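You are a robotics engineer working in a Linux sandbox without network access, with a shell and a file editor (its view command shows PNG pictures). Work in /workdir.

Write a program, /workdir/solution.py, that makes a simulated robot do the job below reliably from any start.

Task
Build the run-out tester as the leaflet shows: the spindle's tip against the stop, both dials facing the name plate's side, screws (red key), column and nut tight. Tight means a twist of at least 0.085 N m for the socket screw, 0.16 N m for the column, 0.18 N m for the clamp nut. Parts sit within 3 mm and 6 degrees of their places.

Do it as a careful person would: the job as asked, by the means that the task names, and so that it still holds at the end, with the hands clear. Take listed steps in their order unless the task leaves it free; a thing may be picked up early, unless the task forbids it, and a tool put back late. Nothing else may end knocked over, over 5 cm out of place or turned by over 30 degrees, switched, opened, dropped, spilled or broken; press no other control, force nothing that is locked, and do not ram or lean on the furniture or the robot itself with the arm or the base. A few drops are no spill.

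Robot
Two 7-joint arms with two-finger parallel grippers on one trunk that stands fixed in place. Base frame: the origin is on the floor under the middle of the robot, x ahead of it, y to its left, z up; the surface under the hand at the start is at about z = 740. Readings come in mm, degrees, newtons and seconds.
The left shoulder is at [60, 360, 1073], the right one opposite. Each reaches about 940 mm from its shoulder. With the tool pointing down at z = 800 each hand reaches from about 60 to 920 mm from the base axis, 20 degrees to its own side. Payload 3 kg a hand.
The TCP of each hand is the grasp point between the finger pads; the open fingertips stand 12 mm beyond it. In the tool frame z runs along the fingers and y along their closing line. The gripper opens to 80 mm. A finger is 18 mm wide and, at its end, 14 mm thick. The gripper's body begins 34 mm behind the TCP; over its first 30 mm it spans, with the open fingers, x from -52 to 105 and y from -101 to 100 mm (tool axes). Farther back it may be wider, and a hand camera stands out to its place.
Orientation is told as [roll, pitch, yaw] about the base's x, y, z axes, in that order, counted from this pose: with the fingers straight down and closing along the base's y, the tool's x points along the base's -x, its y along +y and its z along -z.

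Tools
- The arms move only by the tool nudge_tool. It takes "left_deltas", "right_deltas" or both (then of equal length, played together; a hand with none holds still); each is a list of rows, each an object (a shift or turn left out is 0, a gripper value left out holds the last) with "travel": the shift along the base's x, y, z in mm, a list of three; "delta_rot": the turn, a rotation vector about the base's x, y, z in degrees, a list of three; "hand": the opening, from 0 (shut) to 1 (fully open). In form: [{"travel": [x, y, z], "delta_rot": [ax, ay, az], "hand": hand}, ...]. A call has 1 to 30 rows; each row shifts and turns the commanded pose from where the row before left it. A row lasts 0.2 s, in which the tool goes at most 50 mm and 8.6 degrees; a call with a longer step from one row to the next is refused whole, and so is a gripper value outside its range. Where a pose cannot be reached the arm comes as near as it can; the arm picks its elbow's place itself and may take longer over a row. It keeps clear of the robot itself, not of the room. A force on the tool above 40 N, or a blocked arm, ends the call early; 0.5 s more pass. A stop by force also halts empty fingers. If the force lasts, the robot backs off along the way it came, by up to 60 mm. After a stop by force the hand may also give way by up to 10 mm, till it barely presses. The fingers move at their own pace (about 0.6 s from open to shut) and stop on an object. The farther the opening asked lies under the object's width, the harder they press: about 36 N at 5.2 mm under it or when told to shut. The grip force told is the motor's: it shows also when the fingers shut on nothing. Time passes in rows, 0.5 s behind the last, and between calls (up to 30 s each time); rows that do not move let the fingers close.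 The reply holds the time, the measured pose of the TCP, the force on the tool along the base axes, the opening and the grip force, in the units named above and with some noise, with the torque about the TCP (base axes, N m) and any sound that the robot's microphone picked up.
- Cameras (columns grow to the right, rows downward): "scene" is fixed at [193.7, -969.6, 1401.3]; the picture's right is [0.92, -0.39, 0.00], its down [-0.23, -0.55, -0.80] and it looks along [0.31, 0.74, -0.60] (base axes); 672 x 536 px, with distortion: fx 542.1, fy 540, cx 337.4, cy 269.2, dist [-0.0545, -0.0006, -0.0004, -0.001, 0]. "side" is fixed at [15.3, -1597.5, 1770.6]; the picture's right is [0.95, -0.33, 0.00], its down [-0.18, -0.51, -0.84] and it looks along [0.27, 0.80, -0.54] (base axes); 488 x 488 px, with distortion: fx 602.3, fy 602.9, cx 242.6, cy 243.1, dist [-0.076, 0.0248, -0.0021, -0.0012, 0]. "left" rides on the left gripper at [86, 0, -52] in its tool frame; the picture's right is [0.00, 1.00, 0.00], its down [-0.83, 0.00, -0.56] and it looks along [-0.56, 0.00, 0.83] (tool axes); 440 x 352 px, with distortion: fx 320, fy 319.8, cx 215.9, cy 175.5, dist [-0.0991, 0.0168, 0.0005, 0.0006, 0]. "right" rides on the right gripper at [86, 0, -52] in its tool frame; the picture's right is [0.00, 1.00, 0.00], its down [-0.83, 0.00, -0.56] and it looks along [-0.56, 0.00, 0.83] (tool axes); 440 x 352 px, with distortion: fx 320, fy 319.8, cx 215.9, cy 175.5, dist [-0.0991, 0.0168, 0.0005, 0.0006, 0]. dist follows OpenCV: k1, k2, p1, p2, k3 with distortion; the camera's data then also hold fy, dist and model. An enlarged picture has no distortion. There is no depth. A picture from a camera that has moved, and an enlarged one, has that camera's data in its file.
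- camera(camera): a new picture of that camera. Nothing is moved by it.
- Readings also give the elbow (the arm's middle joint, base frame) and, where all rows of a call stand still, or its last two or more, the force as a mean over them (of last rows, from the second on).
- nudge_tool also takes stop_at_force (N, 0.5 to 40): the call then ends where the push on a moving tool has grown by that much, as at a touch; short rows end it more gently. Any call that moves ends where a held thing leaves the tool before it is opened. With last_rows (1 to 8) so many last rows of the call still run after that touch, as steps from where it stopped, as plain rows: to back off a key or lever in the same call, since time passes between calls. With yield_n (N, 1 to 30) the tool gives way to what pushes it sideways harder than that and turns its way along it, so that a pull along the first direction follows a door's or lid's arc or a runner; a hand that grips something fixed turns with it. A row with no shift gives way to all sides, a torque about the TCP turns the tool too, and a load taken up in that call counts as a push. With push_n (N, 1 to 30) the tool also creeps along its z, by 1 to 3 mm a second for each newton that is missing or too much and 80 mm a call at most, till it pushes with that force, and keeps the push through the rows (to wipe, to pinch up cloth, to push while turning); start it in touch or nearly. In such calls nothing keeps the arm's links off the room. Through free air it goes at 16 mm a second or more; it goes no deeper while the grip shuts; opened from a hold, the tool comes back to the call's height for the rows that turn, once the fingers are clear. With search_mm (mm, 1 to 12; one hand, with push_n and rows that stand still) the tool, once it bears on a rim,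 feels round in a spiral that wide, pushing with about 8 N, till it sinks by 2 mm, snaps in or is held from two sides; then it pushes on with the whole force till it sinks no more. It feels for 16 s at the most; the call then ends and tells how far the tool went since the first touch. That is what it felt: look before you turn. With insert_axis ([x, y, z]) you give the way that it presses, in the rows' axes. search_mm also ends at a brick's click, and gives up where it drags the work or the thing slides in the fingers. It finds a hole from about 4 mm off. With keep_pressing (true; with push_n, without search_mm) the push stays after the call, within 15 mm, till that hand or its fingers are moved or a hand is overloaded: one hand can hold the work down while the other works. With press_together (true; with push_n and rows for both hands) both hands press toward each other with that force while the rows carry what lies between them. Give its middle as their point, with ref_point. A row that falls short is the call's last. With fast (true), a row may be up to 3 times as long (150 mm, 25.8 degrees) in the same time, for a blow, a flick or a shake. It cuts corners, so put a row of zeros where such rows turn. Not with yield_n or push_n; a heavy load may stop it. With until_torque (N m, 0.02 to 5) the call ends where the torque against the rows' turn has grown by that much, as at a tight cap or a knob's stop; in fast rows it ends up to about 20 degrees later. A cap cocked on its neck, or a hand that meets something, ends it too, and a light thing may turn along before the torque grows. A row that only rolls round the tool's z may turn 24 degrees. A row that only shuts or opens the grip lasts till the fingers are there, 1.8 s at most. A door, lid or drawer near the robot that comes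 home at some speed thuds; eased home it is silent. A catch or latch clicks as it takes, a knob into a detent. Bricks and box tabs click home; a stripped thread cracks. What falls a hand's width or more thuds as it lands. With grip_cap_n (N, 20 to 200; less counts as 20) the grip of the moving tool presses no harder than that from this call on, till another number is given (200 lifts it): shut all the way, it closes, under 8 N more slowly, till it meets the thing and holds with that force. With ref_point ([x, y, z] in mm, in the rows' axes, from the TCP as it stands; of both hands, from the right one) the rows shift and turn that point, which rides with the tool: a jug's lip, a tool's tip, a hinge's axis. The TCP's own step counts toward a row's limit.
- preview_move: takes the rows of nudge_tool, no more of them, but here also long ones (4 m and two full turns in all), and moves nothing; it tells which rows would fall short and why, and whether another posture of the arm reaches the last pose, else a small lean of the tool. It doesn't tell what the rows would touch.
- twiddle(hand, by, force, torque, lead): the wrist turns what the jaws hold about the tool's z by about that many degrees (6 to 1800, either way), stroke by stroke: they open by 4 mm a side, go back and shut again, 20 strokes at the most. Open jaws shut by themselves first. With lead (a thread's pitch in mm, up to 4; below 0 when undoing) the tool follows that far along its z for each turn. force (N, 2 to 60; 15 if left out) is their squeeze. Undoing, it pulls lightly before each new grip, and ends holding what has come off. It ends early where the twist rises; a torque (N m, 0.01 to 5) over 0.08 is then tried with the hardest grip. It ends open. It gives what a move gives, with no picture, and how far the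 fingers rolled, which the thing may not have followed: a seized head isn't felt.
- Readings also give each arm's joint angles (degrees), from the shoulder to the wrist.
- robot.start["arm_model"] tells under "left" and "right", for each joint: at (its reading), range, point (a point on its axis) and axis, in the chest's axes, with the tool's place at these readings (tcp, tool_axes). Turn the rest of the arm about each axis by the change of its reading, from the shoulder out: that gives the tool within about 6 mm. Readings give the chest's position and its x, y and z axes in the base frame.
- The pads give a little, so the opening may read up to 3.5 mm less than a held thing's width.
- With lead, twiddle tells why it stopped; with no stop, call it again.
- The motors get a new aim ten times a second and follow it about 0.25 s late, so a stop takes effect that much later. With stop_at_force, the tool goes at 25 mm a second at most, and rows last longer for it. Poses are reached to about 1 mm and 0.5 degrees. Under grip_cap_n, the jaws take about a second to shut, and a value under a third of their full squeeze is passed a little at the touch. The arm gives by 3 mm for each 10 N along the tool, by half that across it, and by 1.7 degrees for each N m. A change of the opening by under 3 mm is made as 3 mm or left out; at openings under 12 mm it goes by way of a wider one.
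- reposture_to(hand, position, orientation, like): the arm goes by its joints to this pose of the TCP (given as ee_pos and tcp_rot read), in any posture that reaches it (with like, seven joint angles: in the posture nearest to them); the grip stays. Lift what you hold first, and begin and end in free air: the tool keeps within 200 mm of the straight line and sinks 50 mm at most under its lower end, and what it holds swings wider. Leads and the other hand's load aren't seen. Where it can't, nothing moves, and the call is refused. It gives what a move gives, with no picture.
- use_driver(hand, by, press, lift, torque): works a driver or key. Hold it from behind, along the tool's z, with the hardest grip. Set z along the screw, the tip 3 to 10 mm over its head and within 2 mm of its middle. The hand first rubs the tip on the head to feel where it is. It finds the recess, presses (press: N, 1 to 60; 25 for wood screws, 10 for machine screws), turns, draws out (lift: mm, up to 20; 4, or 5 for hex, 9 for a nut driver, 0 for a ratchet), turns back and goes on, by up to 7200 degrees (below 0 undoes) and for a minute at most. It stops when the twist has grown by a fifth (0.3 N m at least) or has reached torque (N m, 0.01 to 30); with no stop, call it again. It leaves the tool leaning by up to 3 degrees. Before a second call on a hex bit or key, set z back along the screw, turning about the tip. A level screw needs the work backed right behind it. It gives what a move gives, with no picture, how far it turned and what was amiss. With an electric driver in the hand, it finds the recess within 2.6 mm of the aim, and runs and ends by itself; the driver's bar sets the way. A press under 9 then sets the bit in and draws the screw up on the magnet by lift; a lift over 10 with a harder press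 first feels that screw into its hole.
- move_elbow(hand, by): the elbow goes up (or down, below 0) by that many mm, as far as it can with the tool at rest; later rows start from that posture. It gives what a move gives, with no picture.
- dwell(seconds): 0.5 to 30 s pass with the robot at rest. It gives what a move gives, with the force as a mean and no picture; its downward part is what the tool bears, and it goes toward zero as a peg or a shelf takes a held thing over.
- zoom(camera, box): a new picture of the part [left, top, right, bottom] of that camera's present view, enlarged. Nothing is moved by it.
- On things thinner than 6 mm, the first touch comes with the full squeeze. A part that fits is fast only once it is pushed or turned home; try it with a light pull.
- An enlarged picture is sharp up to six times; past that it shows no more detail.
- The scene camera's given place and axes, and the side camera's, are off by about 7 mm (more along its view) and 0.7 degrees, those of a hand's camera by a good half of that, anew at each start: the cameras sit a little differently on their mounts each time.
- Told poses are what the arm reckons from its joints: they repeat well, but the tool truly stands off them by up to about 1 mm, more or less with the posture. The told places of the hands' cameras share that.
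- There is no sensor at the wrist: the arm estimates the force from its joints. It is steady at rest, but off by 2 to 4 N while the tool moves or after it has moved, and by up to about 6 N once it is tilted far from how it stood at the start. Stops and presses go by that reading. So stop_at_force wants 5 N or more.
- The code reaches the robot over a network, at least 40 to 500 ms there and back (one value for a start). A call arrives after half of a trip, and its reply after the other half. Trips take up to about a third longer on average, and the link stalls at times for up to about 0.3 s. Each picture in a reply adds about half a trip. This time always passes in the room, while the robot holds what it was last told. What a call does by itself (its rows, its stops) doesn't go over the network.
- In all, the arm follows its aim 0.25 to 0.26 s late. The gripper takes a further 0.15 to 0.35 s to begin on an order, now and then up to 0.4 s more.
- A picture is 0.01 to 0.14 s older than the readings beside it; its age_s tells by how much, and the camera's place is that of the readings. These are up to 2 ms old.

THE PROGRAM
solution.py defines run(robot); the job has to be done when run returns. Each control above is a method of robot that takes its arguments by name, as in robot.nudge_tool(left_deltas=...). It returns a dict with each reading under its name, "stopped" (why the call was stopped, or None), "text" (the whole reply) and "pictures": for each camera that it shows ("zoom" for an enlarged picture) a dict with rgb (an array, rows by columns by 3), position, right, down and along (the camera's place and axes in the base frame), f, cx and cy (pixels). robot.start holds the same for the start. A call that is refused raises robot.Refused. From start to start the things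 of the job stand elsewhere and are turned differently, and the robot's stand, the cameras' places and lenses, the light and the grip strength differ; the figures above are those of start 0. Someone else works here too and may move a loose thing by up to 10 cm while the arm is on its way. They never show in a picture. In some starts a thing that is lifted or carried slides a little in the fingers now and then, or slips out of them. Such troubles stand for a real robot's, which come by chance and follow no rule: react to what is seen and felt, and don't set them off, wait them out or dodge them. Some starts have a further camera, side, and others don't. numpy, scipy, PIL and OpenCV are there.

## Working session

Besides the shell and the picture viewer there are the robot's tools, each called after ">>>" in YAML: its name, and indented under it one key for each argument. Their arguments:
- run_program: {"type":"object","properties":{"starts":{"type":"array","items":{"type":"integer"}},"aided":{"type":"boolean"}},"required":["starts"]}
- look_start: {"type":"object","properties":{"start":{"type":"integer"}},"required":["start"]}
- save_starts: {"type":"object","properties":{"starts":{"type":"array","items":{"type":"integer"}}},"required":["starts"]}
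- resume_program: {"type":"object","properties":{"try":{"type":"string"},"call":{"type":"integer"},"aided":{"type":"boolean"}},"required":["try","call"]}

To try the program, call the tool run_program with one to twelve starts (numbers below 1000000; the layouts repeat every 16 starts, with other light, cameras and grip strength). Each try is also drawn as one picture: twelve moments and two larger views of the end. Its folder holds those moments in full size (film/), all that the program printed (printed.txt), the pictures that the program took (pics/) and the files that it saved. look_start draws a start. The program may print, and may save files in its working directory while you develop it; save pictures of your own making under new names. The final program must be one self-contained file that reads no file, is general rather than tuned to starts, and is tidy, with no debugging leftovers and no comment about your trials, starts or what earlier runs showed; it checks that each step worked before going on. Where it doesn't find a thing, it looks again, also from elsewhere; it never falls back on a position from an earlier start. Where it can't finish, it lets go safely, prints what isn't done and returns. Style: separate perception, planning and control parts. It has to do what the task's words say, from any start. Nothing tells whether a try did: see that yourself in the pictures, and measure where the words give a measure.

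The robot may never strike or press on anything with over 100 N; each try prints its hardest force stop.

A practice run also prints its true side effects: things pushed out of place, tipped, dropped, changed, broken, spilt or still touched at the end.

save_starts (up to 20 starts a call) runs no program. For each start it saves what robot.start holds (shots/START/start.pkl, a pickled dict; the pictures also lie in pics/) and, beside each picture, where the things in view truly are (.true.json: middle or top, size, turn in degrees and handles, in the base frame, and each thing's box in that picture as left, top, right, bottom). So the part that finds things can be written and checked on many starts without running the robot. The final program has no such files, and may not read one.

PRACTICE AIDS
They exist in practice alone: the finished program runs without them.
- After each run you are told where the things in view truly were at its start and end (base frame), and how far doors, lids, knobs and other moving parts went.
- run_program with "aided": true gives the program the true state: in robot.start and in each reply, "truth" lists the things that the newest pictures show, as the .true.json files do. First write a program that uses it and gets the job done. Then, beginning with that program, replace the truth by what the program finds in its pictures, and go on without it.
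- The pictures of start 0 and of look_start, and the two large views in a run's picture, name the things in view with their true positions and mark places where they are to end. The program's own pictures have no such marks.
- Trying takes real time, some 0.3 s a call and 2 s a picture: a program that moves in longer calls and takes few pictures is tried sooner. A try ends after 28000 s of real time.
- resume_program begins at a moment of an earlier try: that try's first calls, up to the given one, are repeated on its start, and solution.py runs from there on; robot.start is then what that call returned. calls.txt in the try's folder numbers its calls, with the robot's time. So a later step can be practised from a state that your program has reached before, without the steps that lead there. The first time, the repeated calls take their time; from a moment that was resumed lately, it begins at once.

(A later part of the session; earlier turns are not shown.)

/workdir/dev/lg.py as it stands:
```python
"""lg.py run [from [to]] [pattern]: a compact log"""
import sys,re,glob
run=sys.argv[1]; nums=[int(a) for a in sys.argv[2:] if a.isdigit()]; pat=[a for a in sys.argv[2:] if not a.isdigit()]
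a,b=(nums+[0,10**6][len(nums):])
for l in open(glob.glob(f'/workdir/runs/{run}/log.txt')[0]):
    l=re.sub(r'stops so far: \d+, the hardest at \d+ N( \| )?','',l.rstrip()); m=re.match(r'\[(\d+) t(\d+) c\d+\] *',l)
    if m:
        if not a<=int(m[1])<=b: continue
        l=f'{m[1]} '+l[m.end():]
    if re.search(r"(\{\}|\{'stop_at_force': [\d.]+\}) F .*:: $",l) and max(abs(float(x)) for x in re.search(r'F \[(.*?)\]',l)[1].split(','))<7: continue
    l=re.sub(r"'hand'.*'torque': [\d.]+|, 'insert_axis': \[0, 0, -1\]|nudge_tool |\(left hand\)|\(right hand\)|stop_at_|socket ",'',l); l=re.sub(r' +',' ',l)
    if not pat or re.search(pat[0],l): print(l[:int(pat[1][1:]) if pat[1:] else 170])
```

```bash
cd /workdir && cat src/80_looking.py
```

```text
# ======================================================================================
# Perception on the move: where the hands look from, and what they look for
# ======================================================================================

SURE = 0.45     # the least rating at which a part counts as seen from close by
SHOWN = 0.38    # the least edge score at which a part is taken to be just where it is expected
IN_PLACE = 0.25  # the least edge score at which the base or a board is taken to be where it was


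def camera_pose(point, distance, yaw, pitch):
    """The tool pose at which its camera looks at a point; at pitch 34 it looks straight down."""
    R = tool_rotation(yaw, pitch)
    return pose(point - R @ apply(CAMERA_IN_TOOL, distance * Z), R)


def ball(centre, radius):
    return centre + radius * directions(24)


class Eyes:
    """Keeps the world up to date by the hands' cameras."""

    def __init__(self, rig, world, mover):
        self.rig, self.world, self.mover = rig, world, mover
        self.strays = []            # the base and the boards, if they have been seen to have left their places
        self.doubts = Counter()     # how often a doubtful sighting of a part has been acted on
        self.alarms = []            # things that were not seen where they were expected, with that pose and the eye

    def view(self, arm, points=None):
        """A picture by an arm's camera; with points, enlarged to hold just them."""
        if points is None:
            picture = self.rig.call("camera", camera=arm.side)["pictures"][arm.side]
        else:
            lens = self.rig.robot.start["pictures"][arm.side]
            size = np.array(np.shape(lens["rgb"])[1::-1])
            q = apply(inverse(arm.T @ CAMERA_IN_TOOL @ arm.camera.mount), points)
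            pixels = np.clip(q[:, :2] / np.maximum(q[:, 2:], 20) * lens["f"] + (lens["cx"], lens["cy"]), 0, size)
            half = size / 2 * np.clip(((np.ptp(pixels, axis=0) + 10) / size).max(), 1 / 6, 1)
            middle = np.clip((pixels.min(0) + pixels.max(0)) / 2, half, size - half)
            box = np.rint([*(middle - half), *(middle + half)]).astype(int).tolist()
            picture = self.rig.call("zoom", camera=arm.side, box=box)["pictures"]["zoom"]
        return View(picture, arm.camera, [arm.hand, self.rig.other(arm).hand])

    def arm_for(self, point):
        """The arm that is to look at a point: an empty one on that side. The other gets out of its way."""
        arm = min(self.rig.arms, key=lambda each: 1000 * bool(each.load) + abs(point[1] - 300 * each.sign)
                  + 0.25 * np.linalg.norm(each.T[:3, 3] - point))
        self.mover.park(self.rig.other(arm))
        return arm

    def go_and_see(self, arm, points, distance, earlier=(), but=(), pitches=(0, 17, -20, -35)):
        """Takes the camera to where it sees most of some points, and from another side than the earlier views."""
        centre, room, options = points.mean(0), self.mover.room(arm), []
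        things = [thing for thing in self.world.things(*but) if np.linalg.norm(thing.centre - centre) < thing.shape.radius + 200]
        for yaw, pitch, far in itertools.product(range(0, 360, 30), pitches, (1, 1.3)):
            T = camera_pose(centre, far * distance, yaw, pitch)
            if arm.chain.cramped(T):
                continue
            eye = apply(T, CAMERA_IN_TOOL[:3, 3])
            hidden = np.any([thing.shape.hides(apply(inverse(thing.T), points), apply(inverse(thing.T), eye), 1.0)
                             for thing in things], axis=0)
            novelty = min([angle_between(eye - centre, view.eye - centre) for view in earlier] + [50])
            options.append((3 * np.mean(hidden) - novelty / 25 + gap(arm.T, T)[1] / 220 + 2 * far - min(pitch, 0) / 25, T))
        tried = []
        for cost, T in sorted(options, key=lambda option: option[0]):
            if len(tried) < 6 and self.mover.clearance(room, arm, T) >= BERTH:
                q = room.posture(arm.chain, T)
                tried += [] if q is None else [(cost + arm.chain.strain(q), T)]
        for _, T in sorted(tried, key=lambda option: option[0]):
            with contextlib.suppress(Failure):
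                return self.mover.travel(arm, T)
        raise Failure("a place cannot be looked at")

    def views_of(self, arm, points, distance, count):
        views = []
        for _ in range(count):
            self.go_and_see(arm, points, distance, views)
            views.append(self.view(arm))
        return views

    def overview(self, arm, point, distance, pitch=34):
        """A wide picture of a point, as nearly from above, or at that pitch, as the arm's reach allows."""
        goals = [camera_pose(np.array(point, float), distance, 0, pitch - less) for less in (0, 10, 20, 30)]
        easy = [T for T in goals if any(arm.chain.strain(arm.chain.postures(T)[:1]) < 1)]
        self.mover.travel(arm, (easy + goals[-1:])[0])
        return self.view(arm)

    # ---- the first look round

    def survey(self):
        """Finds the boards, the base and the things behind them, and learns how the cameras sit."""
        world, arms = self.world, self.rig.arms
        views = [self.overview(arm, (520, 290 * arm.sign, TABLE_Z), 520) for arm in arms]
        for view in views:
            view.camera.balance(view.rgb)
        views += [self.overview(arm, (770, 300 * arm.sign, TABLE_Z), 600, pitch=2) for arm in arms]
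        self.find_boards(views)
        self.find_scenery(views)
        self.find_base(views)
        close = []
        for board in world.boards:
            arm = self.arm_for(board.centre)
            close.append([self.overview(arm, board.T[:3, 3], 420)])
            for _ in range(2):
                self.go_and_see(arm, apply(board.T, rectangle((-80, 80), (-80, 80), 60)), 380, close[-1], pitches=(6,))
                close[-1].append(self.view(arm))
        for arm in arms[::1 if arm is arms[0] else -1]:
            self.mover.park(self.rig.other(arm))
            views += self.views_of(arm, apply(world.base.T, rectangle((-80, 80), (-60, 60), 1)), 260, 3)
        self.calibrate(views + close[0] + close[1])
        for board in world.boards:
            missing = [part for part in world.parts if HOME[part.kind] is board.kind]
            near = lambda points: world.on_bench(points) & (board.shape.distance(apply(inverse(board.T), points)) < 110)
            self.find(missing, min(close, key=lambda three: np.linalg.norm(three[0].eye - board.centre)), near)

    def find_boards(self, views):
        for x in (400, 640, None):
            boards = []
            for _ in range(2):
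                boards += filter(None, [find_fixture(VEE_BOARD, views, BOARD_Z, np.arange(0, 180, 2.5), boards)])
            if len(boards) == 2:
                self.world.boards = boards
                return
            if x:
                views += [self.overview(arm, (x, 260 * arm.sign, TABLE_Z), 560) for arm in self.rig.arms]
        raise Failure("the boards with the parts were not found")

    def find_scenery(self, views):
        boards = self.world.boards
        leaflet = find_fixture(LEAFLET, views, TABLE_Z, np.arange(-125, -54, 2.5), boards)
        cloth = find_cloth(views, min(board.centre[0] for board in boards) + 60)
        self.world.scenery = list(filter(None, (leaflet, cloth)))

    def find_base(self, views):
        between = np.mean([board.T[:3, 3] for board in self.world.boards], axis=0)
        for shift in ((0, 0, 0), (80, 0, 0), (-80, 0, 0), (0, 150, 0), (0, -150, 0)):
            views.append(self.overview(self.arm_for(between + shift), between + shift, 480))
            base = find_fixture(BASE, views[-1:], BASE_Z, np.arange(0, 180, 3), self.world.boards)
            if base and base.score > 1.3 and views[-1].inside(views[-1].project(base.T[:3, 3]), 70):
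                self.world.base.T = base.T
                return
        raise Failure("the base was not found")

    def calibrate(self, views):
        """Fits the base, the boards and the cameras' mounts to all views together."""
        world = self.world
        for reaches in ((10, 7, 5, 4, 3), (4, 3, 2, 1.5, 1.2)):
            things = [world.base] + world.boards
            priors = [lying_flat(levelled(thing)) for thing in things]
            fit(things, views, reaches, things, priors, [arm.camera for arm in self.rig.arms], stride=2)
            world.base.T = identify([world.base], [BASE], views)[0].T
            world.boards = identify(world.boards, [VEE_BOARD, GAUGE_BOARD], views)
            self.track(views)
            self.strays = []
        for thing in world.scenery:
            if thing.kind is LEAFLET:
                fit([thing], views, (10, 6, 4, 2), world.things(), [lying_flat(thing.T)])

    # ---- loose parts

    def evidence(self, views, *but):
        fixtures = [thing for thing in self.world.fixtures if thing.kind.colour != SOFT]
        return Evidence(views, fixtures, self.world.known(*but))

    def find(self, missing, views, allowed):
        evidence = self.evidence(views)
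        evidence.find(missing, allowed, self.world.holders)
        for part in missing:
            if part.T is not None:
                self.world.set_down(part)
        return evidence

    def confirm(self, part, point=None):
        """Looks closely at a part, or for it at a point; tells whether it is there. Its neighbours are fitted too."""
        world, kind = self.world, part.kind
        point = part.centre if point is None else point
        arm, views = self.arm_for(point), []
        target = ball(point, 0.4 * kind.shape.radius) if part.T is None else apply(part.T, some(kind.shape.spots[0], 40))
        for count in (2, 3):
            while len(views) < count:
                self.go_and_see(arm, target, 210 + 0.4 * kind.shape.radius, views, (part,))
                if not views:
                    self.track([self.view(arm)])
                views.append(self.view(arm, ball(point, kind.shape.radius + 22)))
            evidence = self.evidence(views, part)
            rated = [] if part.T is None else [evidence.polish(kind, *evidence.settle(kind, part.T))]
            holders = [T for T in world.holders(kind) if np.linalg.norm(apply(T, kind.shape.centre) - point) < 15]
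            rated += [(score + 0.15, T) for score, T in (evidence.settle(kind, T, True, PLAY_IN_HOLDER) for T in holders)]
            if not rated or rated[0][0] < SURE + 0.15:
                near = lambda points: np.linalg.norm(points - point, axis=1) < kind.shape.radius + 25
                rated += evidence.search(kind, near, most=2)
            score, T = max(rated, key=lambda entry: entry[0], default=(0, None))
            if score > SURE + 0.1 or score < FOUND - 0.1:
                break
        if score < SURE - 0.1:
            return False
        part.T, part.score = T, score
        near = [other for other in world.loose() if other.T is not None and other is not self.rig.other(arm).load
                and np.linalg.norm(other.centre - point) < kind.shape.radius + other.shape.radius + 15]
        fit(near, views, (2, 1.2, 0.8), world.things(),
            [Prior(other.T, *(PLAY_IN_HOLDER if world.in_holder(other) else ((1.5,) * 3, (3,) * 3))) for other in near])
        for other in near:
            world.set_down(other)
        return True

    def locate(self, part):
        """Makes sure where a part is; if it is not where it was, searches round there and then everywhere."""
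        world, doubtful, looked_at = self.world, [], []
        sure = SURE + 0.13 * (part.kind in (SCREW, KEY))        # any dark gap looks somewhat like their shanks

        def seen(point=None):
            if self.confirm(part, point):
                if part.score >= sure:
                    return True
                doubtful.append((part.score, part.T))
            part.T = None
            return False

        spots = [] if part.T is None else [(np.array([*part.centre[:2], BOARD_Z]), 340)]
        if part.T is not None and seen():
            return
        self.find_strays()
        fixtures = sorted(world.boards + [world.base], key=lambda thing: (thing.kind is not HOME[part.kind], thing.kind is not BASE))
        corners = [[(p, 270) for p in apply(thing.T, rectangle((-95, 95), (-100, 100), 0))] for thing in fixtures]
        spots += [(fixtures[0].T[:3, 3], 380), *corners[0], *((thing.T[:3, 3], 380) for thing in fixtures[1:]), *corners[1], *corners[2]]
        for count, (centre, distance) in enumerate(spots):
            if doubtful and count >= 2 + 4 * self.doubts[part]:
                break
            with contextlib.suppress(Failure):
                views = self.views_of(self.arm_for(centre), centre + rectangle((-60, 60), (-60, 60), 25), distance, 3)
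                self.track(views)
                self.forget_moved(views)
                missing = [part] + [other for other in world.loose() if other.T is None and other is not part]
                evidence = self.find(missing, views, world.on_bench)
                if part.T is not None and seen():
                    return
                for point in evidence.places(part.kind, world.on_bench, 3):
                    if all(np.linalg.norm(point - other) > 15 for other in looked_at):
                        looked_at.append(point)
                        if seen(point):
                            return
        if not doubtful:
            raise Failure(f"the {part.kind.name} was not found")
        part.score, part.T = max(doubtful, key=lambda rated: rated[0])
        self.doubts[part] += 1

    def forget_moved(self, views):
        """Drops the poses of loose parts that these views would show but do not."""
        for part in self.world.loose():
            if part.T is not None and all(part is not arm.load for arm in self.rig.arms):
                evidence = self.evidence(views, part)
                if evidence.rate(part)[1] > 1.5 and evidence.settle(part.kind, part.T, True)[0] < FOUND - 0.15:
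                    part.T = None

    def alarm(self, thing, view):
        """Raises Failure, as a view does not show a thing; unless the thing has proved to be there after such a view."""
        proved = any(other is thing and unlike(thing.kind, T, thing.T)[0] < 4 and np.linalg.norm(eye - view.eye) < 40
                     for other, T, eye in self.alarms) and thing not in self.strays
        if not proved:
            self.alarms.append((thing, thing.T, view.eye))
            self.strays += [thing] * (thing not in self.strays + self.world.parts)
            raise Failure(f"the {thing.kind.name} is not where it was")

    def sight(self, arm, part):
        """Fits a part to one more look, from where the hand is about to take it."""
        views = [self.view(arm, ball(part.centre, part.shape.radius + 10))]
        seen, others = Thing(part.kind, part.T), self.world.things(part)
        fit([seen], views, (4, 2.5, 1.5, 0.8), others, [Prior(part.T, (0.8,) * 3, (1.2,) * 3)])
        distance, angle = unlike(part.kind, seen.T, part.T)
        part.score, share = self.evidence(views, part).rate(seen, True)
        shown = part.score > FOUND - 0.1 or edge_score(seen, views, others)[0] > SHOWN
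        if share > 0.25 and shown and distance < 4 and angle < 8:
            part.T = seen.T
        elif share > 0.25:
            self.alarm(part, views[0])

    # ---- parts in the hand, and where they go

    def in_hand(self, arm, views=None):
        """Fits the part that a hand holds; it may have slid or turned between the pads."""
        part, others, axes = arm.load, self.world.things(arm.load), arm.T[:3, :3]
        views = views or [self.view(arm, ball(part.centre, part.shape.radius + 6))]

        def attempt(dx, dz, angle, doubt):
            thing = Thing(part.kind, arm.T @ pose((dx, 0, dz), turn(Y, angle)) @ (arm.hold if doubt > 1 else arm.first_hold))
            prior = Prior(thing.T, (0.8 * doubt, 0.2, 0.6 * doubt), (0.3 * doubt, 1.5 * doubt, 0.3), axes, arm.T[:3, 3])
            fit([thing], views, (3, 2, 1.2, 0.7), others, [prior])
            score, share = edge_score(thing, views, others)
            moved = np.linalg.norm(apply(thing.T @ inverse(part.T), arm.T[:3, 3]) - arm.T[:3, 3])
            return score * min(1.0, share / 0.3) - 0.015 * moved - 0.003 * abs(angle) - 0.02 * doubt, thing.T

        rated = [attempt(0, 0, 0, 1), attempt(0, 0, 0, 3)]
        if max(score for score, _ in rated) < SHOWN:
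            rated += [attempt(*start, 3) for start in itertools.product((0, -5, 5), (0, 5), (0, -8, 8, -18, 18))]
        part.score, T = max(rated, key=lambda entry: entry[0])
        if part.score > SHOWN - 0.08:
            arm.holds(part, T, anew=T is not rated[0][1])

    def refit(self, fixture, views, least=0.0):
        """Fits the base or a board to some views; a change of less than least (mm) is left out."""
        others = self.world.things(fixture)

        def attempt(reaches, doubt, shift=0):
            seen = Thing(fixture.kind, shifted(fixture.T, shift))
            prior = Prior(levelled(seen), (1.5 * doubt, 1.5 * doubt, 0.5), (0.15, 0.15, 0.6 * doubt))
            fit([seen], views, reaches, others, [prior])
            return edge_score(seen, views, others)[0] - 0.01 * doubt, seen.T

        wide = (10, 7, 4, 2.5, 1.5, 0.8)
        rated = [attempt(wide[2:], 1), attempt(wide, 5)]
        if max(score for score, _ in rated) < IN_PLACE + 0.05:
            rated += [attempt(wide[1:], 5, 14 * way) for way in (X, -X, Y, -Y)]
        fixture.score, T = max(rated, key=lambda entry: entry[0])
        if fixture.score < IN_PLACE:
            if edge_score(fixture, views, others)[1] > 0.2:
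                self.alarm(fixture, views[0])
            return
        self.strays = [thing for thing in self.strays if thing is not fixture]
        corners = fixture.shape.corners
        if np.linalg.norm(apply(T, corners) - apply(fixture.T, corners), axis=1).max() >= least:
            self.world.move(fixture, T)

    def track(self, views):
        """Follows the base and the boards, as far as some wide views show them."""
        for fixture in [self.world.base] + self.world.boards:
            showing = [view for view in views if edge_score(fixture, [view], self.world.things(fixture))[1] > 0.35]
            with contextlib.suppress(Failure):
                if showing:
                    self.refit(fixture, showing, least=4.0)

    def find_strays(self):
        for fixture in list(self.strays):
            with contextlib.suppress(Failure):
                self.find_again(fixture)

    def find_again(self, fixture):
        """Looks for the base or a board that is no longer where it was."""
        world, arm = self.world, self.arm_for(fixture.centre)
        others = [thing for thing in [world.base] + world.boards if thing is not fixture]
        views = [self.overview(arm, fixture.T[:3, 3], 480)]
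        found = find_fixture(fixture.kind, views, fixture.T[2, 3], heading(fixture.T[:3, 0]) + np.arange(-60, 61, 3), others)
        if found and np.linalg.norm(found.centre - fixture.centre) < 160:
            world.move(fixture, found.T)
        self.refit(fixture, self.views_of(arm, apply(fixture.T, rectangle((-80, 80), (-60, 60), 1)), 280, 2))

    def offset(self, things, views, point):
        """How far some built-in things stand off their places, near a point."""
        def attempt(reaches, doubt):
            seen = [Thing(thing.kind, thing.T) for thing in things]
            others = self.world.things(*things) + seen
            fit(seen, views, reaches, others, [Prior(thing.T, (0.8 * doubt, 0.8 * doubt, 0.3), (0.6, 0.6, 0.6 * doubt)) for thing in things])
            return np.mean([edge_score(thing, views, others)[0] for thing in seen]) - 0.02 * doubt, seen

        seen = max(attempt((2, 1.2, 0.7), 1), attempt((5, 3, 2, 1.2, 0.7), 4), key=lambda rated: rated[0])[1]
        shifts = [apply(new.T @ inverse(old.T), point) - point for new, old in zip(seen, things)]
        return np.mean(shifts, axis=0) * (1, 1, 0)

    def line_up(self, arm, fixture, goal, mates):
        """Looks at a held part and at its goal in a fixture's frame; returns the pose that the part is to take."""
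        part = arm.load
        mouth = part.shape.foot(part.T) - HOVER * Z
        views = [self.view(arm), self.view(arm, np.vstack([apply(part.T, part.shape.corners), ball(mouth, 22)]))]
        self.in_hand(arm, views)
        self.refit(fixture, views)
        G = shifted(fixture.T @ goal, self.offset(mates, views, mouth) if mates else 0)
        return pose(G[:3, 3], aligning(part.T[:3, 2], G[:3, 2]) @ part.T[:3, :3]) if part.kind.round else G

    def socket(self, arm, near):
        """Looks at the key's tip and at the socket under it; returns the sight line to the socket and the heading of a flat."""
        key, others = Thing(KEY, arm.load.T), self.world.things(arm.load)
        view = self.view(arm, ball((near + key.T[:3, 3]) / 2, 13))
        fit([key], [view], (3, 2, 1, 0.6), others, [Prior(key.T, (0.1,) * 3, (0.5, 3, 0.2), arm.T[:3, :3], arm.T[:3, 3])])
        arm.holds(arm.load, key.T)
        arm.load.score, middle, flat = socket_in(view, near)
        if arm.load.score < SOCKET_SEEN:
            raise Failure("the screw's socket is not to be seen")
        return (view.eye, middle - view.eye), flat

    def finds_at(self, part, fixture, poses, arm=None):
        """Tells that a part stands at one of some poses in a fixture's frame, unless it is seen not to.

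        An arm that has just let go of it looks first; in doubt it is looked at from up to three more sides.
        Without such an arm the part has been seen there before, and less will do."""
        least = SHOWN if arm else SHOWN - 0.08

        def verdict(views):
            verdicts = []
            for T in poses:
                part.T = fixture.T @ T
                verdicts.append(self.shows(part, views, least))
                if verdicts[-1]:
                    return True
            part.T = fixture.T @ poses[0]
            return False if False in verdicts else None

        part.T = fixture.T @ poses[0]
        if arm and verdict([self.view(arm, ball(part.centre, part.shape.radius + 8))]):
            return True
        arm, wide, close = self.arm_for(part.centre), [], []
        for _ in range(3):
            self.go_and_see(arm, apply(part.T, some(part.shape.spots[0], 20)), 210 + 0.4 * part.shape.radius, wide, (part,))
            wide.append(self.view(arm))
            close.append(self.view(arm, ball(part.centre, part.shape.radius + 12)))
            self.refit(fixture, wide)
            if verdict(close):
                return True
        return verdict(close) is None

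    def shows(self, part, views, least):
        """Whether some views bear out a part's pose; None if they do not show that place."""
        seen, others = Thing(part.kind, part.T), self.world.things(part)
        fit([seen], views, (3, 2, 1.2), others, [Prior(part.T, (1.0,) * 3, (2.0,) * 3)])
        part.score, share = edge_score(seen, views, others)
        distance, angle = unlike(part.kind, seen.T, part.T)
        return None if share < 0.2 else bool(part.score > least and distance < 3 and angle < 6)

    def slid_by(self, part):
        """Measures how far a built-in part stands off its pose along its own axis, by its far end."""
        end = apply(part.T, part.shape.corners[:, 2].max() * Z)
        arm = self.arm_for(end)
        self.go_and_see(arm, ball(end, 10), 200, but=(part,))
        views = [self.view(arm), self.view(arm, ball(end, 40))]
        self.refit(self.world.base, views)
        return self.offset([part], views, end) @ part.T[:3, 2]

    def height_over(self, arm, seat):
        """Measures how far a threaded part stands above its seat."""
        part, base = seat.part, self.world.base
        views = [self.view(arm), self.view(arm, ball(part.centre, part.shape.radius + 12))]
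        self.refit(base, views)
        rated, others = [], self.world.things(part)
        for height in np.arange(0, seat.thread.length + 2, 1.5):
            seen = Thing(part.kind, shifted(base.T @ seat.T, height * Z))
            fit([seen], views, (1.5, 1, 0.7), others, [Prior(seen.T, (0.2, 0.2, 1.5), (0.2,) * 3)])
            rated.append((edge_score(seen, views, others)[0], apply(inverse(base.T), seen.T[:3, 3])[2] - seat.T[2, 3]))
        part.score, height = max(rated)
        if part.score < SHOWN - 0.05:
            raise Failure(f"the {part.kind.name} is not on its thread")
        part.T = base.T @ shifted(seat.T, max(height, 0) * Z)
        return max(height, 0.0)
```

```bash
cd /workdir && python dev/lg.py 038_start83 460 932 | grep -v "refit\|reposture_to" | cut -c1-190 | head -150
```

```text
460 ===== put column 44min
465 confirm column True 1.03 None [400.8, -426.3, 761.7] z[0.17, -0.98, -0.08] yaw-87
465 plan column 5.0 r w18 o30 lean16 c0.3 G[6.0, 0.0, 24.0] | l w18 o30 lean0 c0.0 G[0.0, 0.0, 65.0] | HO lean52 [540. -90. 860.]
470 sight 0.93 [ 0.4 0.3 -0. ] 0.0
473 gripped w 17.2 missed [ 0.7 -0.2 0.9] F [ 0.2 -1.6 5.5]
475 in_hand 0.46 [0.1, -0.0, -0.4] [ 0. -0.9 -0.2]
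479 followed 25
481 in_hand 0.48 [-0.1, -0.0, 0.2] [0. 1.4 0.1]
484 sight 0.74 [-0.6 0.4 -0.9] 0.5
487 gripped w 17.8 missed [-0.1 0.5 -0.2] F [1.3 0.4 1.2]
492 in_hand 0.48 [-0.6, 0.2, -0.7] [-0.1 1.1 0. ]
498 in_hand 0.56 [-0.7, -0.3, 0.5] [ 0.1 0.3 -0. ]
501 l 6 {'force': 8.0} F [-0.8, 0.7, -0.5] Tz -0.03 w 17.8 z 833.4 yaw -137 :: stopped in row 6 : FORCE;
501 lowered [-0.5 -0.3 0.5] [-0. 0.2 -0.1] F [-0.8 0.7 -0.5]
506 shows column True 0.49
506 ===== finish column 47min
507 strokes right 97.5 None
512 height 4.31 0.58
519 stroke 10 0.16 98 False Tz -0.11 -0.09 F [-1.0, -1.0, 1.0] w 17.5
523 stroke 10 0.16 90 True Tz -0.13 -0.15 F [0.0, -1.0, 1.0] w 17.5
527 stroke 20 0.26 98 False Tz -0.17 -0.14 F [-0.0, -1.0, 1.0] w 17.5
531 stroke 20 0.26 97 False Tz -0.13 -0.11 F [-1.0, -1.0, 1.0] w 17.5
535 stroke 3 0.18 17 True Tz -0.03 -0.01 F [-0.0, -1.0, 1.0] w 17.5
540 height 2.76 0.56
540 ! turn_down the column did not get tight
540 ! finish the column did not get tight
543 shows column True 0.58
543 ===== finish column 49min
543 strokes right 97.5 None
548 height 2.72 0.56
555 stroke 10 0.16 98 False Tz -0.1 -0.09 F [1.0, 6.0, 1.0] w 17.5
559 stroke 10 0.16 21 True Tz 0.01 0.02 F [-2.0, -1.0, 1.0] w 17.5
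561 r 1 {} F [-0.2, -1.0, -0.4] Tz -0.21 w 17.5 z 831.8 yaw -142 :: stopped in row 1 : the force on the tool passed its limit at 40 N (the readings are from after the sto
563 stroke 20 0.26 96 True Tz 0.01 0.02 F [0.0, 1.0, 2.0] w 17.5
567 stroke 20 0.26 97 False Tz -0.04 -0.06 F [2.0, 3.0, 2.0] w 17.5
571 stroke 3 0.18 15 True Tz -0.04 -0.01 F [-0.0, -1.0, 0.0] w 17.5
576 height 1.67 0.55
576 ===== put sleeve 51min
581 confirm sleeve True 0.78 None [529.9, -156.5, 753.7] z[-0.07, 1.0, 0.0] yaw-176
581 plan sleeve 5.4 r w28 o40 lean0 c0.0 G[3.0, 0.0, 25.0] | l w28 o40 lean0 c0.0 G[0.0, 0.0, 51.0] | HO lean52 [540. -90. 860.]
586 sight 1.06 [-0.1 -0.3 0.4] 0.6
589 gripped w 26.7 missed [-0.2 -0.3 0.2] F [0.4 0.1 1.2]
591 in_hand 0.62 [0.1, -0.1, -0.2] [ 0. -0.6 -0.1]
596 in_hand 0.63 [0.2, -0.0, -0.0] [0. 1.6 0.2]
599 sight 0.72 [-0.1 0. -0.1] 1.1
602 gripped w 26.7 missed [-0.2 -0. -0.2] F [ 1. -0.5 0.1]
607 in_hand 0.64 [-0.1, 0.2, -0.2] [-0.3 -0.7 -0. ]
613 in_hand 0.67 [-0.7, -0.2, -0.2] [0.3 0.5 0. ]
613 offset [ 0.29 0.28 -0. ]
617 l 14 {'force': 8.0} F [-2.5, 1.8, 2.2] Tz -0.02 w 26.7 z 828.0 yaw -137 :: stopped in row 14 : FORCE;
618 l 3 {'push_n': 12, 'search_mm': 4} F [-1.9, 1.0, 2.9] Tz -0.09 w 26.7 z 828.1 yaw -137 :: the left tool went since the first touch: [-0.8, -0.1, 0.0] | stopped in row
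619 ! lower the sleeve did not go in
619 ! put the sleeve did not go in
619 ===== put sleeve 55min
625 in_hand 0.59 [0.6, -0.1, 0.4] [-0.1 -0.9 0. ]
625 offset [ 0.05 -0.16 0. ]
629 l 13 {'force': 8.0} F [-1.6, 0.2, 2.4] Tz 0.16 w 26.7 z 828.0 yaw -32 :: stopped in row 13 : FORCE;
630 l 3 {'push_n': 12, 'search_mm': 4} F [-0.8, 0.6, 1.7] Tz 0.07 w 26.7 z 828.1 yaw -33 :: the left tool went since the first touch: [-0.2, 0.2, 0.0] | stopped in row 3 
631 ! lower the sleeve did not go in
631 ! put the sleeve did not go in
642 shows guide rod False 0.15
645 shows guide rod True 0.36
649 shows end stop True 0.72
652 shows spindle True 0.53
652 ===== put sleeve 58min
659 confirm sleeve True 0.44 None [520.4, -35.9, 765.0] z[-0.0, 0.0, 1.0] yaw-38
670 confirm sleeve True 0.76 None [520.2, -35.9, 765.0] z[-0.0, 0.0, 1.0] yaw121
670 plan sleeve 1.0 r w28 o40 lean0 c0.0 G[0.0, 0.0, 51.0] | r w28 o40 lean0 c0.0 G[0.0, 0.0, 51.0]
674 sight 0.94 [ 0.1 0.4 -0.2] 0.4
677 gripped w 27.1 missed [-0. -0.1 0.5] F [-0.6 -1.6 0.8]
679 in_hand 0.63 [-0.4, -0.2, 0.3] [ 0.1 -0.2 0. ]
685 in_hand 0.56 [-1.3, 0.1, 0.4] [ 0.2 0.9 -0. ]
685 offset [ 0.27 0.26 -0. ]
688 r 30 {'force': 8.0} F [-0.5, -0.2, 0.6] Tz -0.17 w 26.7 z 852.2 yaw -152 :: stopped in row 30 : FORCE;
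689 r 3 {'push_n': 12, 'search_mm': 4} F [0.3, -6.8, 8.3] Tz -0.1 w 26.7 z 828.2 yaw -153 :: the right tool went since the first touch: [-1.2, -0.6, -0.3] | 
690 r 3 {'push_n': 12, 'search_mm': 4} F [-7.8, 0.3, 8.9] Tz -0.13 w 26.7 z 828.0 yaw -151 :: the right tool went since the first touch: [0.6, -1.0, -0.2] | 
690 lowered [-1.1 -1.8 1.9] [ 0.4 -0.5 1.2] F [-7.8 0.3 8.9]
694 shows sleeve False 0.68
697 shows sleeve True 0.68
697 ===== put gauge arm 63min
702 confirm gauge arm True 1.52 None [342.7, -289.2, 766.8] z[0.0, -0.0, 1.0] yaw-175
702 plan gauge arm 2.5 l w32 o44 lean0 c0.0 G[0.0, -34.0, 9.0] | l w32 o44 lean0 c0.0 G[0.0, -34.0, 9.0]
708 sight 1.28 [ 0.6 -0.6 1.3] 0.4
711 gripped w 31.7 missed [-0.2 -0.2 -0.1] F [-0.9 0.5 2.7]
713 in_hand 0.68 [-0.3, -0.0, -0.7] [ 0.1 -0.3 -0. ]
719 in_hand 0.61 [-0.3, 0.0, -0.1] [-0.2 -0. 0.1]
719 offset [ 0.05 -0.3 0. ]
722 l 19 {'force': 8.0} F [-0.8, 0.4, 2.6] Tz 0.12 w 32.0 z 856.6 yaw 178 :: stopped in row 10 : FORCE;
723 l 3 {'push_n': 12, 'search_mm': 4} F [-0.6, 1.0, 11.5] Tz 0.1 w 32.0 z 856.3 yaw 178 :: the left tool went since the first touch: [-0.7, -1.7, -0.1] | 
724 ! lower the gauge arm did not go in
724 ! put the gauge arm did not go in
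724 ===== put gauge arm 66min
728 in_hand 0.60 [0.0, 0.0, 0.1] [ 0.1 0. -0. ]
728 offset [ 0.33 -0.04 0. ]
731 l 19 {'force': 8.0} F [-1.4, 0.8, 3.3] Tz -0.05 w 32.0 z 835.2 yaw 178 :: stopped in row 19 : FORCE;
732 l 3 {'push_n': 12, 'search_mm': 4} F [-0.8, -1.2, 5.6] Tz 0.0 w 32.0 z 834.5 yaw 179 :: the left tool went since the first touch: [-0.7, 0.1, -0.6] | 
732 lowered [-1.4 0.5 2. ] [0. 1.1 0.8] F [-0.8 -1.2 5.6]
736 shows gauge arm False 0.44
736 shows gauge arm False 0.65
739 shows gauge arm True 0.68
739 ===== put washer 69min
745 confirm washer True 1.45 None [387.5, -371.3, 754.0] z[0.0, -0.0, 1.0] yaw84
745 plan washer 2.5 r w28 o40 lean0 c1.4 G[0.0, 0.0, -4.0] | r w28 o40 lean0 c0.2 G[0.0, 0.0, -4.0]
749 sight 1.40 [ 0.4 0. -0.6] 1.2
752 gripped w 26.7 missed [-0.1 -0.2 0.1] F [-1.5 -0.4 0.2]
754 in_hand 0.70 [-0.4, -0.1, -0.3] [ 0. -1.4 0. ]
760 in_hand 0.70 [0.2, -0.1, 0.3] [-0.1 0.3 -0. ]
760 offset [1.16 0.57 0. ]
763 r 13 {'force': 8.0} F [-1.0, -1.2, 0.9] Tz -0.06 w 26.7 z 869.9 yaw -2 :: stopped in row 3 : FORCE;
764 r 3 {'push_n': 12, 'search_mm': 4} F [-1.6, 0.1, 2.1] Tz 0.05 w 26.7 z 851.2 yaw -2 :: the right tool went since the first touch: [-0.4, -0.1, -18.7] | stopped in row
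765 r 3 {'push_n': 12, 'search_mm': 4} F [-1.5, 0.4, 0.9] Tz -0.23 w 26.7 z 850.6 yaw -2 :: the right tool went since the first touch: [-0.5, -1.0, 0.0] | stopped in row 
766 ! lower the washer did not go in
766 ! put the washer did not go in
766 ===== put washer 71min
772 in_hand 0.69 [-0.1, 0.2, -0.4] [ 0.2 -1. 0. ]
772 offset [-0.21 0.38 0. ]
775 r 12 {'force': 8.0} F [-0.9, 0.1, 1.5] Tz -0.03 w 26.7 z 851.1 yaw 178 :: stopped in row 12 : FORCE;
776 r 3 {'push_n': 12, 'search_mm': 4} F [-1.2, 1.3, 2.0] Tz -0.05 w 26.7 z 851.3 yaw 178 :: the right tool went since the first touch: [0.5, -1.1, 0.2] | stopped in row 
777 ! lower the washer did not go in
777 ! put the washer did not go in
788 shows end stop True 0.72
791 shows spindle True 0.52
794 shows gauge arm True 0.46
794 ===== put washer 73min
799 confirm washer True 1.55 None [520.1, -50.6, 744.0] z[-0.0, -0.0, 1.0] yaw170
799 plan washer 1.7 r w28 o40 lean0 c0.5 G[0.0, 0.0, -4.0] | r w28 o40 lean0 c0.2 G[0.0, 0.0, -4.0]
803 sight 1.34 [ 0.1 -0.2 -0.4] 0.9
806 gripped w 26.7 missed [ 0.5 0. -0. ] F [-1. -0.7 1.1]
808 in_hand 0.69 [-0.3, -0.1, -0.3] [-0. -1.2 -0. ]
814 in_hand 0.69 [0.2, -0.1, 0.1] [-0.1 0.1 -0. ]
814 offset [0.89 0.69 0. ]
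817 r 13 {'force': 8.0} F [-1.5, -1.0, 2.2] Tz -0.05 w 26.7 z 851.1 yaw -2 :: stopped in row 12 : FORCE;
818 r 3 {'push_n': 12, 'search_mm': 4} F [0.5, -3.1, 5.8] Tz -0.13 w 26.7 z 850.7 yaw -3 :: the right tool went since the first touch: [-0.7, 0.4, -0.1] | 
819 ! lower the washer did not go in
819 ! put the washer did not go in
819 ===== put washer 75min
825 in_hand 0.69 [-0.3, 0.1, -0.3] [ 0.2 -0.2 0. ]
825 offset [0.01 0.44 0. ]
828 r 12 {'force': 8.0} F [-1.4, -0.8, 1.2] Tz -0.12 w 26.7 z 851.1 yaw 178 :: stopped in row 12 : FORCE;
829 r 3 {'push_n': 12, 'search_mm': 4} F [-2.4, -0.6, 0.8] Tz -0.11 w 26.7 z 851.0 yaw 178 :: the right tool went since the first touch: [-0.1, -1.1, 0.1] | stopped in ro
830 ! lower the washer did not go in
830 ! put the washer did not go in
835 r 8 {'force': 6.0} F [-2.3, -1.0, 1.0] Tz -0.05 w 26.7 z 752.0 yaw 178 :: stopped in row 8 : FORCE;
841 shows end stop True 0.72
844 shows spindle True 0.52
847 shows gauge arm False 0.53
847 shows gauge arm False 0.71
850 shows gauge arm False 0.63
850 shows gauge arm False 0.63
853 shows gauge arm False 0.58
```

```bash
cd /workdir && cat src/25_leaflet.py src/20_models.py
```

```text
# ======================================================================================
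# Models: what the leaflet shows
# ======================================================================================

@dataclass
class Thread:
    """A part's thread: how far it is screwed in, its pitch, and the twist (N m) at which it is tight.

    One that is turned by hand is gripped at grip_height, where it is width across, and tightened at pace degrees a row."""
    length: float
    pitch: float
    twist: float
    grip_height: float = None
    width: float = None
    pace: float = None

    @property
    def opening(self):
        return self.width + 8


@dataclass(eq=False)
class Seat:
    """Where a part goes, in the base's frame.

    entry: how far it is let down after it could first touch; mates: the kinds of parts that guide it;
    sag: how it leans under the gauge arm's weight till the nut is tight;
    finished: whether it has been tightened, or pushed home, where it needs that."""
    kind: Kind
    T: np.ndarray
    entry: float
    mates: tuple = ()
    thread: Thread = None
    sag: np.ndarray = None
    part: Thing = None
    finished: bool = False

    @property
    def by_hand(self):
        return bool(self.thread and self.thread.width)

    @property
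    def loose(self):
        """The part's pose before it is screwed in or pushed home."""
        return shifted(self.T, self.thread.length * Z if self.thread else 2.0 * X if self.kind is SPINDLE else 0)

    def poses(self):
        """The poses in which the part may be put in. The column's leave room for a first stroke beside the rod."""
        if self.kind is COLUMN:
            return [self.loose @ spin(Z, yaw) for yaw in (105, 120, 135, 285, 300, 315)]
        return same_poses(self.kind, self.loose)

    def rests(self, T):
        """The poses in which the part may stand once it has been let go of at T."""
        if self.thread:
            return [T] + [shifted(self.T, height * Z) for height in np.linspace(self.thread.length, 0, 4)]
        return [T] if self.sag is None else [self.T @ self.sag, self.T]


# The kind of part that shuts another in.
CAPTOR = {VEE: SCREW, ROD: ARM, SPINDLE: DIAL, COLUMN: SLEEVE, SLEEVE: ARM, ARM: WASHER, WASHER: NUT}


def leaflet_steps():
    """The seats of each of the leaflet's steps, in its order."""
    on_column = lambda z: pose((*COLUMN_XY, z))
    return [
        [Seat(VEE, pose((x, VEE_Y, -POCKET_DEPTH)), POCKET_DEPTH) for x in POCKET_XS],
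        [Seat(SCREW, pose((x, SCREW_Y, -11.6)), 9.4, (), Thread(6.0, 1.0, 0.085)) for x in POCKET_XS],
        [Seat(ROD, pose((*ROD_XY, -14)), 14), Seat(STOP, pose((*STOP_XY, -14)), 14)],
        [Seat(SPINDLE, pose((STOP_XY[0] + 6, VEE_Y, 27.66), frame(X, Z)), 6)],
        [Seat(COLUMN, on_column(0), 6.2, (), Thread(6.3, 1.5, 0.16, 67.5, 18, 20))],
        [Seat(SLEEVE, on_column(12), 82, (COLUMN,))],
        [Seat(ARM, on_column(62), 32, (COLUMN, ROD), sag=pose(1.75 * Z, turn(X, 7.2)))],
        [Seat(WASHER, on_column(74), 20, (COLUMN,), sag=pose((0, 0.8, 3.1), turn(X, 5.2)))],
        [Seat(NUT, on_column(82), 4.7, (COLUMN,), Thread(7.3, 1.25, 0.18, 18, 32.4, 4))],
        [Seat(DIAL, pose((x, VEE_Y, 100)), 42, (ARM,)) for x in (-29, 17)],
    ]
# ======================================================================================
# Models: the kit, its surroundings and the hand. A part's z axis points up once it is built in
# ======================================================================================

DARK, LIGHT, GREEN, GOLD, BLUE, RED, WOOD, BENCH, GREY = COLOURS = range(9)
SOFT = -1       # stands for the colour of cloth, which may be brushed

TABLE_Z, BOARD_Z, BASE_Z = 740.0, 750.0, 762.0
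POCKET_XS, POCKET_DEPTH, VEE_Y, SCREW_Y = (-50.0, 38.0), 5.0, -22.0, -51.0
COLUMN_XY, ROD_XY, STOP_XY = (-6.0, 48.0), (-6.0, 14.0), (-72.5, VEE_Y)
KEY_BLOCK_HEIGHT, KEY_HANDLE, SCREW_LENGTH = 50.0, 104.5, 22.0
ARM_FLANK = (-36.0, -70.0, 3.0)     # the spot on the gauge arm that leads when the nut drags it round


def base_shape():
    shape = Shape(3, GREY).box((-100, 100), (-75, 75), (-14, 0)).box((-104, 104), (-79, 79), (-22, -14))
    shape.spacing = 1.5
    for x in POCKET_XS:
        shape.loop(rectangle((x - 7.3, x + 7.3), (-60.3, -6.7), 0))
    for xy, radius in ((COLUMN_XY, 4.9), (ROD_XY, 4.1), (STOP_XY, 4.1)):
        shape.hole((*xy, 0), radius)
    return shape


def vee_board_shape():
    shape = Shape(4, WOOD).box((-135, 135), (-155, 155), (-10, 0))
    shape.box((-110, 110), (11, 39), (0, 20.5)).box((60, 110), (-104, -76), (0, KEY_BLOCK_HEIGHT))
    for x, ys in itertools.product((-50, 34), ((94, 104.5), (115.5, 126))):
        shape.box((x - 4, x + 4), ys, (0, 25))
    shape.spacing = 2
    return shape.hole((-85, 25, 20.5), 3.3).hole((-35, 25, 20.5), 3.3).hole((85, -90, KEY_BLOCK_HEIGHT), 3.3)


def gauge_board_shape():
    shape = Shape(4, WOOD).box((-135, 135), (-155, 155), (-10, 0))
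    shape.box((-110, 110), (96.5, 124.5), (0, 46)).box((50, 110), (2, 38), (0, 16.5))
    for x in (-86.5, -20):
        shape.box((x - 4, x + 4), (-135, -50.5), (0, 10))
    shape.spacing = 2
    for x, y, radius, height in ((0, 20, 8, 12), (-70, 20, 3.5, 5), (80.5, -90.5, 3.5, 5)):
        shape.turned((radius, 0, height, 0, 0), centre=(x, y, 0))
    for centre, radius in (((-70, 110.5, 46), 4.5), ((0, 110.5, 46), 4.5), ((80, 20, 16.5), 5.4)):
        shape.hole(centre, radius)
    return shape


def leaflet_shape():
    sheet = rectangle((-210, 210), (0, 297), 0) @ turn(X, 63).T
    return Shape(8, GREY).loop(sheet).solid(np.vstack([sheet, rectangle((-210, 210), (0, 135), 0)]))


def vee_shape():
    profile = [(15, 0), (15, 34), (7, 34), (0, 27), (-7, 34), (-15, 34), (-15, 9.4), (-38, 9.4), (-38, 0)]
    shape = Shape(1.2, GREEN).prism([(-7, y, z) for y, z in profile], X * 14, [(0, 1, 2, 3), (0, 3, 4, 5, 6), (0, 6, 7, 8)])
    return shape.circle(np.array([0, -29, 9.4]), 3.3).circle(np.array([0, -29, 0]), 3.3)


def arm_shape():
    outline = [(-16, 16), (16, 16), (16, -60), (36, -60), (36, -80), (-36, -80), (-36, -60), (-16, -60)]
    shape = Shape(2, BLUE).prism([(x, y, 0) for x, y in outline], Z * 12, [(0, 1, 2, 7), (3, 4, 5, 6)])
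    for (x, y, radius), z in itertools.product(((0, 0, 9.3), (0, -34, 4.3), (-23, -70, 4.2), (23, -70, 4.2)), (0, 12)):
        shape.circle(np.array([x, y, z]), radius)
    return shape


def dial_shape():
    shape = Shape(1.5, LIGHT).turned((20, -9, 6.6, 0.7, 0), (18.8, 8.5, 9.2, 0, 0), axis=-Y)
    shape.turned((7, -26, -19, 0.4, 0), (4, -48, -26, 0.8, 0), (1.6, -68, -48, 1, 0))
    return shape.paint(DARK).turned((21, 6.6, 9, 0, 0.4), axis=-Y).turned((3.25, 19.5, 28, 0, 0.5))


def key_shape():
    tip = np.array([2.89 * turn(Z, angle) @ Y for angle in range(0, 360, 60)])
    shape = Shape(2, RED).rounded_box((-33, 33), (-7.5, 7.5), (97, 112), 4)
    shape.paint(DARK).solid(np.vstack([tip, tip + 97 * Z])).sides(0 * Z, 97 * Z, 2.85)
    shape.spacing = 0.4
    return shape.loop(tip)


def ring_shape(colour, bore, *sections):
    shape = Shape(1.2, colour).turned(*sections)
    return shape.circle(Z * sections[0][1], bore).circle(Z * sections[-1][2], bore)


@dataclass(eq=False)
class Kind:
    """A sort of thing. round: alike all round its z axis; flip: an axis about which half a turn changes nothing."""
    name: str
    shape: Shape
    colour: int
    count: int = 1
    round: bool = False
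    flip: np.ndarray = None

    def likenesses(self, T):
        """The poses that look just like T, the most upright first; turns of a round thing are left out."""
        if self.flip is None:
            return [T]
        flipped = T @ pose(self.shape.centre) @ spin(self.flip, 180) @ pose(-self.shape.centre)
        return [T, flipped] if T[2, 2] >= flipped[2, 2] - 1e-9 else [flipped, T]


@dataclass(eq=False)
class Thing:
    """Something in the room. T is its pose, or None while its place is not known."""
    kind: Kind
    T: np.ndarray = None
    score: float = 0.0

    @property
    def shape(self):
        return self.kind.shape

    @property
    def centre(self):
        return apply(self.T, self.shape.centre)

    def distance_to(self, other):
        points = np.vstack([self.shape.skin[::3], self.shape.cores])
        return float(other.shape.distance(apply(inverse(other.T) @ self.T, points)).min())


BASE = Kind("base", base_shape(), GREY)
VEE_BOARD = Kind("vee board", vee_board_shape(), WOOD)
GAUGE_BOARD = Kind("gauge board", gauge_board_shape(), WOOD)
LEAFLET = Kind("leaflet", leaflet_shape(), GREY)
VEE = Kind("vee block", vee_shape(), GREEN, count=2)
SCREW = Kind("socket screw", Shape(0.7, DARK).turned((2.85, 0, 16, 0.8, 0), (4.95, 16, 22, 0.3, 0.5)),
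             DARK, count=2, round=True)
KEY = Kind("key", key_shape(), RED)
ROD = Kind("guide rod", Shape(1.5, LIGHT).turned((4, 0, 100, 1, 1)), LIGHT, round=True, flip=X)
STOP = Kind("end stop", Shape(1.2, GOLD).turned((4, 0, 14, 1, 0), (6, 14, 52, 0, 0.8)), GOLD, round=True)
SPINDLE = Kind("spindle", Shape(1.5, LIGHT).turned((4, 0, 114, 1, 0), (5.9, 114, 140, 0.5, 1)), LIGHT, round=True)
COLUMN = Kind("column", Shape(1.5, LIGHT).turned((4.8, -12.5, 0, 1, 0), (14.3, 0, 12, 0.7, 0.7), (9, 12, 73, 0, 1),
                                                 (3.8, 73, 94, 0, 1)), LIGHT, round=True)
SLEEVE = Kind("sleeve", ring_shape(DARK, 9.4, (14, 0, 50, 0.6, 0.6)), DARK, round=True, flip=X)
ARM = Kind("gauge arm", arm_shape(), BLUE, flip=Y)
WASHER = Kind("washer", ring_shape(GOLD, 4.4, (14, 0, 8, 0.6, 0.6)), GOLD, round=True, flip=X)
NUT = Kind("clamp nut", ring_shape(DARK, 4.1, (10, 0, 5, 0.5, 0), (16.2, 5, 20, 0.7, 0.7)), DARK, round=True)
DIAL = Kind("dial", dial_shape(), LIGHT, count=2)
PARTS = (ARM, KEY, VEE, STOP, WASHER, DIAL, COLUMN, SPINDLE, ROD, SLEEVE, NUT, SCREW)
HOME = {kind: VEE_BOARD if kind in (VEE, SCREW, KEY, ROD, STOP, SPINDLE) else GAUGE_BOARD for kind in PARTS}

# Where the boards hold a part when it is stowed.
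HOLDERS = {
    KEY: [(VEE_BOARD, pose((85, -90, 0)))],
    ROD: [(VEE_BOARD, pose((85, 25, 0)))],
    STOP: [(VEE_BOARD, pose((25, 25, 6)))],
    SPINDLE: [(VEE_BOARD, pose((-70, 110, 20), frame(X, Y)))],
    SCREW: [(VEE_BOARD, pose((x, 25, 4.5))) for x in (-85, -35)],
    ARM: [(GAUGE_BOARD, pose((-20, -92.5, 10), turn(Z, -90)))],
    COLUMN: [(GAUGE_BOARD, pose((80, 20, 16.5)))],
    DIAL: [(GAUGE_BOARD, pose((x, 110.5, 72), turn(Z, yaw))) for x in (-70, 0) for yaw in (0, 180)],
}
PLAY_IN_HOLDER = ((1.5, 1.5, 0.5), (0.5, 0.5, 4))       # along and about the base's axes

FULL_OPENING = 80.0
CAMERA_IN_TOOL = pose((86, 0, -52), frame((-0.5623, 0, 0.8269), Y))

# Edges on the side of a fingertip that faces the camera, as (mm from the pad's face, z) at both ends.
FINGER_MARKS = (((9.2, -5), (9.2, 7)), ((14.3, -5), (14.3, 7)), ((1, 8.95), (8, 8.95)), ((10, 9.15), (13, 9.15)),
                ((1, -6.2), (6.5, -6.2)))


def hand_shape(opening):
    """The gripper, its camera and the last link, in the tool's frame. Its edges are marks on the fingertips."""
    return hand_kind(round(opening)).shape


@lru_cache(maxsize=None)
def hand_kind(opening):
    shape = Shape(3, DARK)
    for sign in (-1, 1):
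        def slab(half_x, inner, outer, z):
            return rectangle((-half_x, half_x), (sign * (opening / 2 + inner), sign * (opening / 2 + outer)), z)
        shape.solid(np.vstack([slab(6.5, 0, 13, 12), slab(9, 0, 14.5, 9.5), slab(9, 0, 14.5, -6)]))
        shape.solid(np.vstack([slab(9, 6, 14.5, -6), slab(10.5, 16, 26, -23)]))
        shape.solid(np.vstack([slab(10.5, 11, 26, -23), slab(10.5, 11, 26, -34)]))
    shape.box((-21, 21), (-102, 102), (-100, -34)).box((-52, -21), (-15, 15), (-100, -40))
    shape.solid(np.array([(x, y, z) for y in (-14, 14) for x, z in ((90, -46), (112, -68), (96, -83), (73, -62))]))
    shape.solid(np.array([(x, y, z) for y in (-7, 7) for x, z in ((21, -89), (21, -104), (80, -66), (85, -78))]))
    shape.turned((46, -215, -100, 0, 0)).box((-15, 15), (-104, -60), (-122, -100))
    shape.solid(np.vstack([rectangle((0, 100), (-32, 32), z) for z in (-148, -110)]) @ turn(Z, 135).T)
    shape.spacing = 0.8
    for sign, ends in itertools.product((-1, 1), FINGER_MARKS):
        shape.line(*((9, sign * (opening / 2 + y), z) for y, z in ends))
    return Kind("hand", shape, DARK)
```

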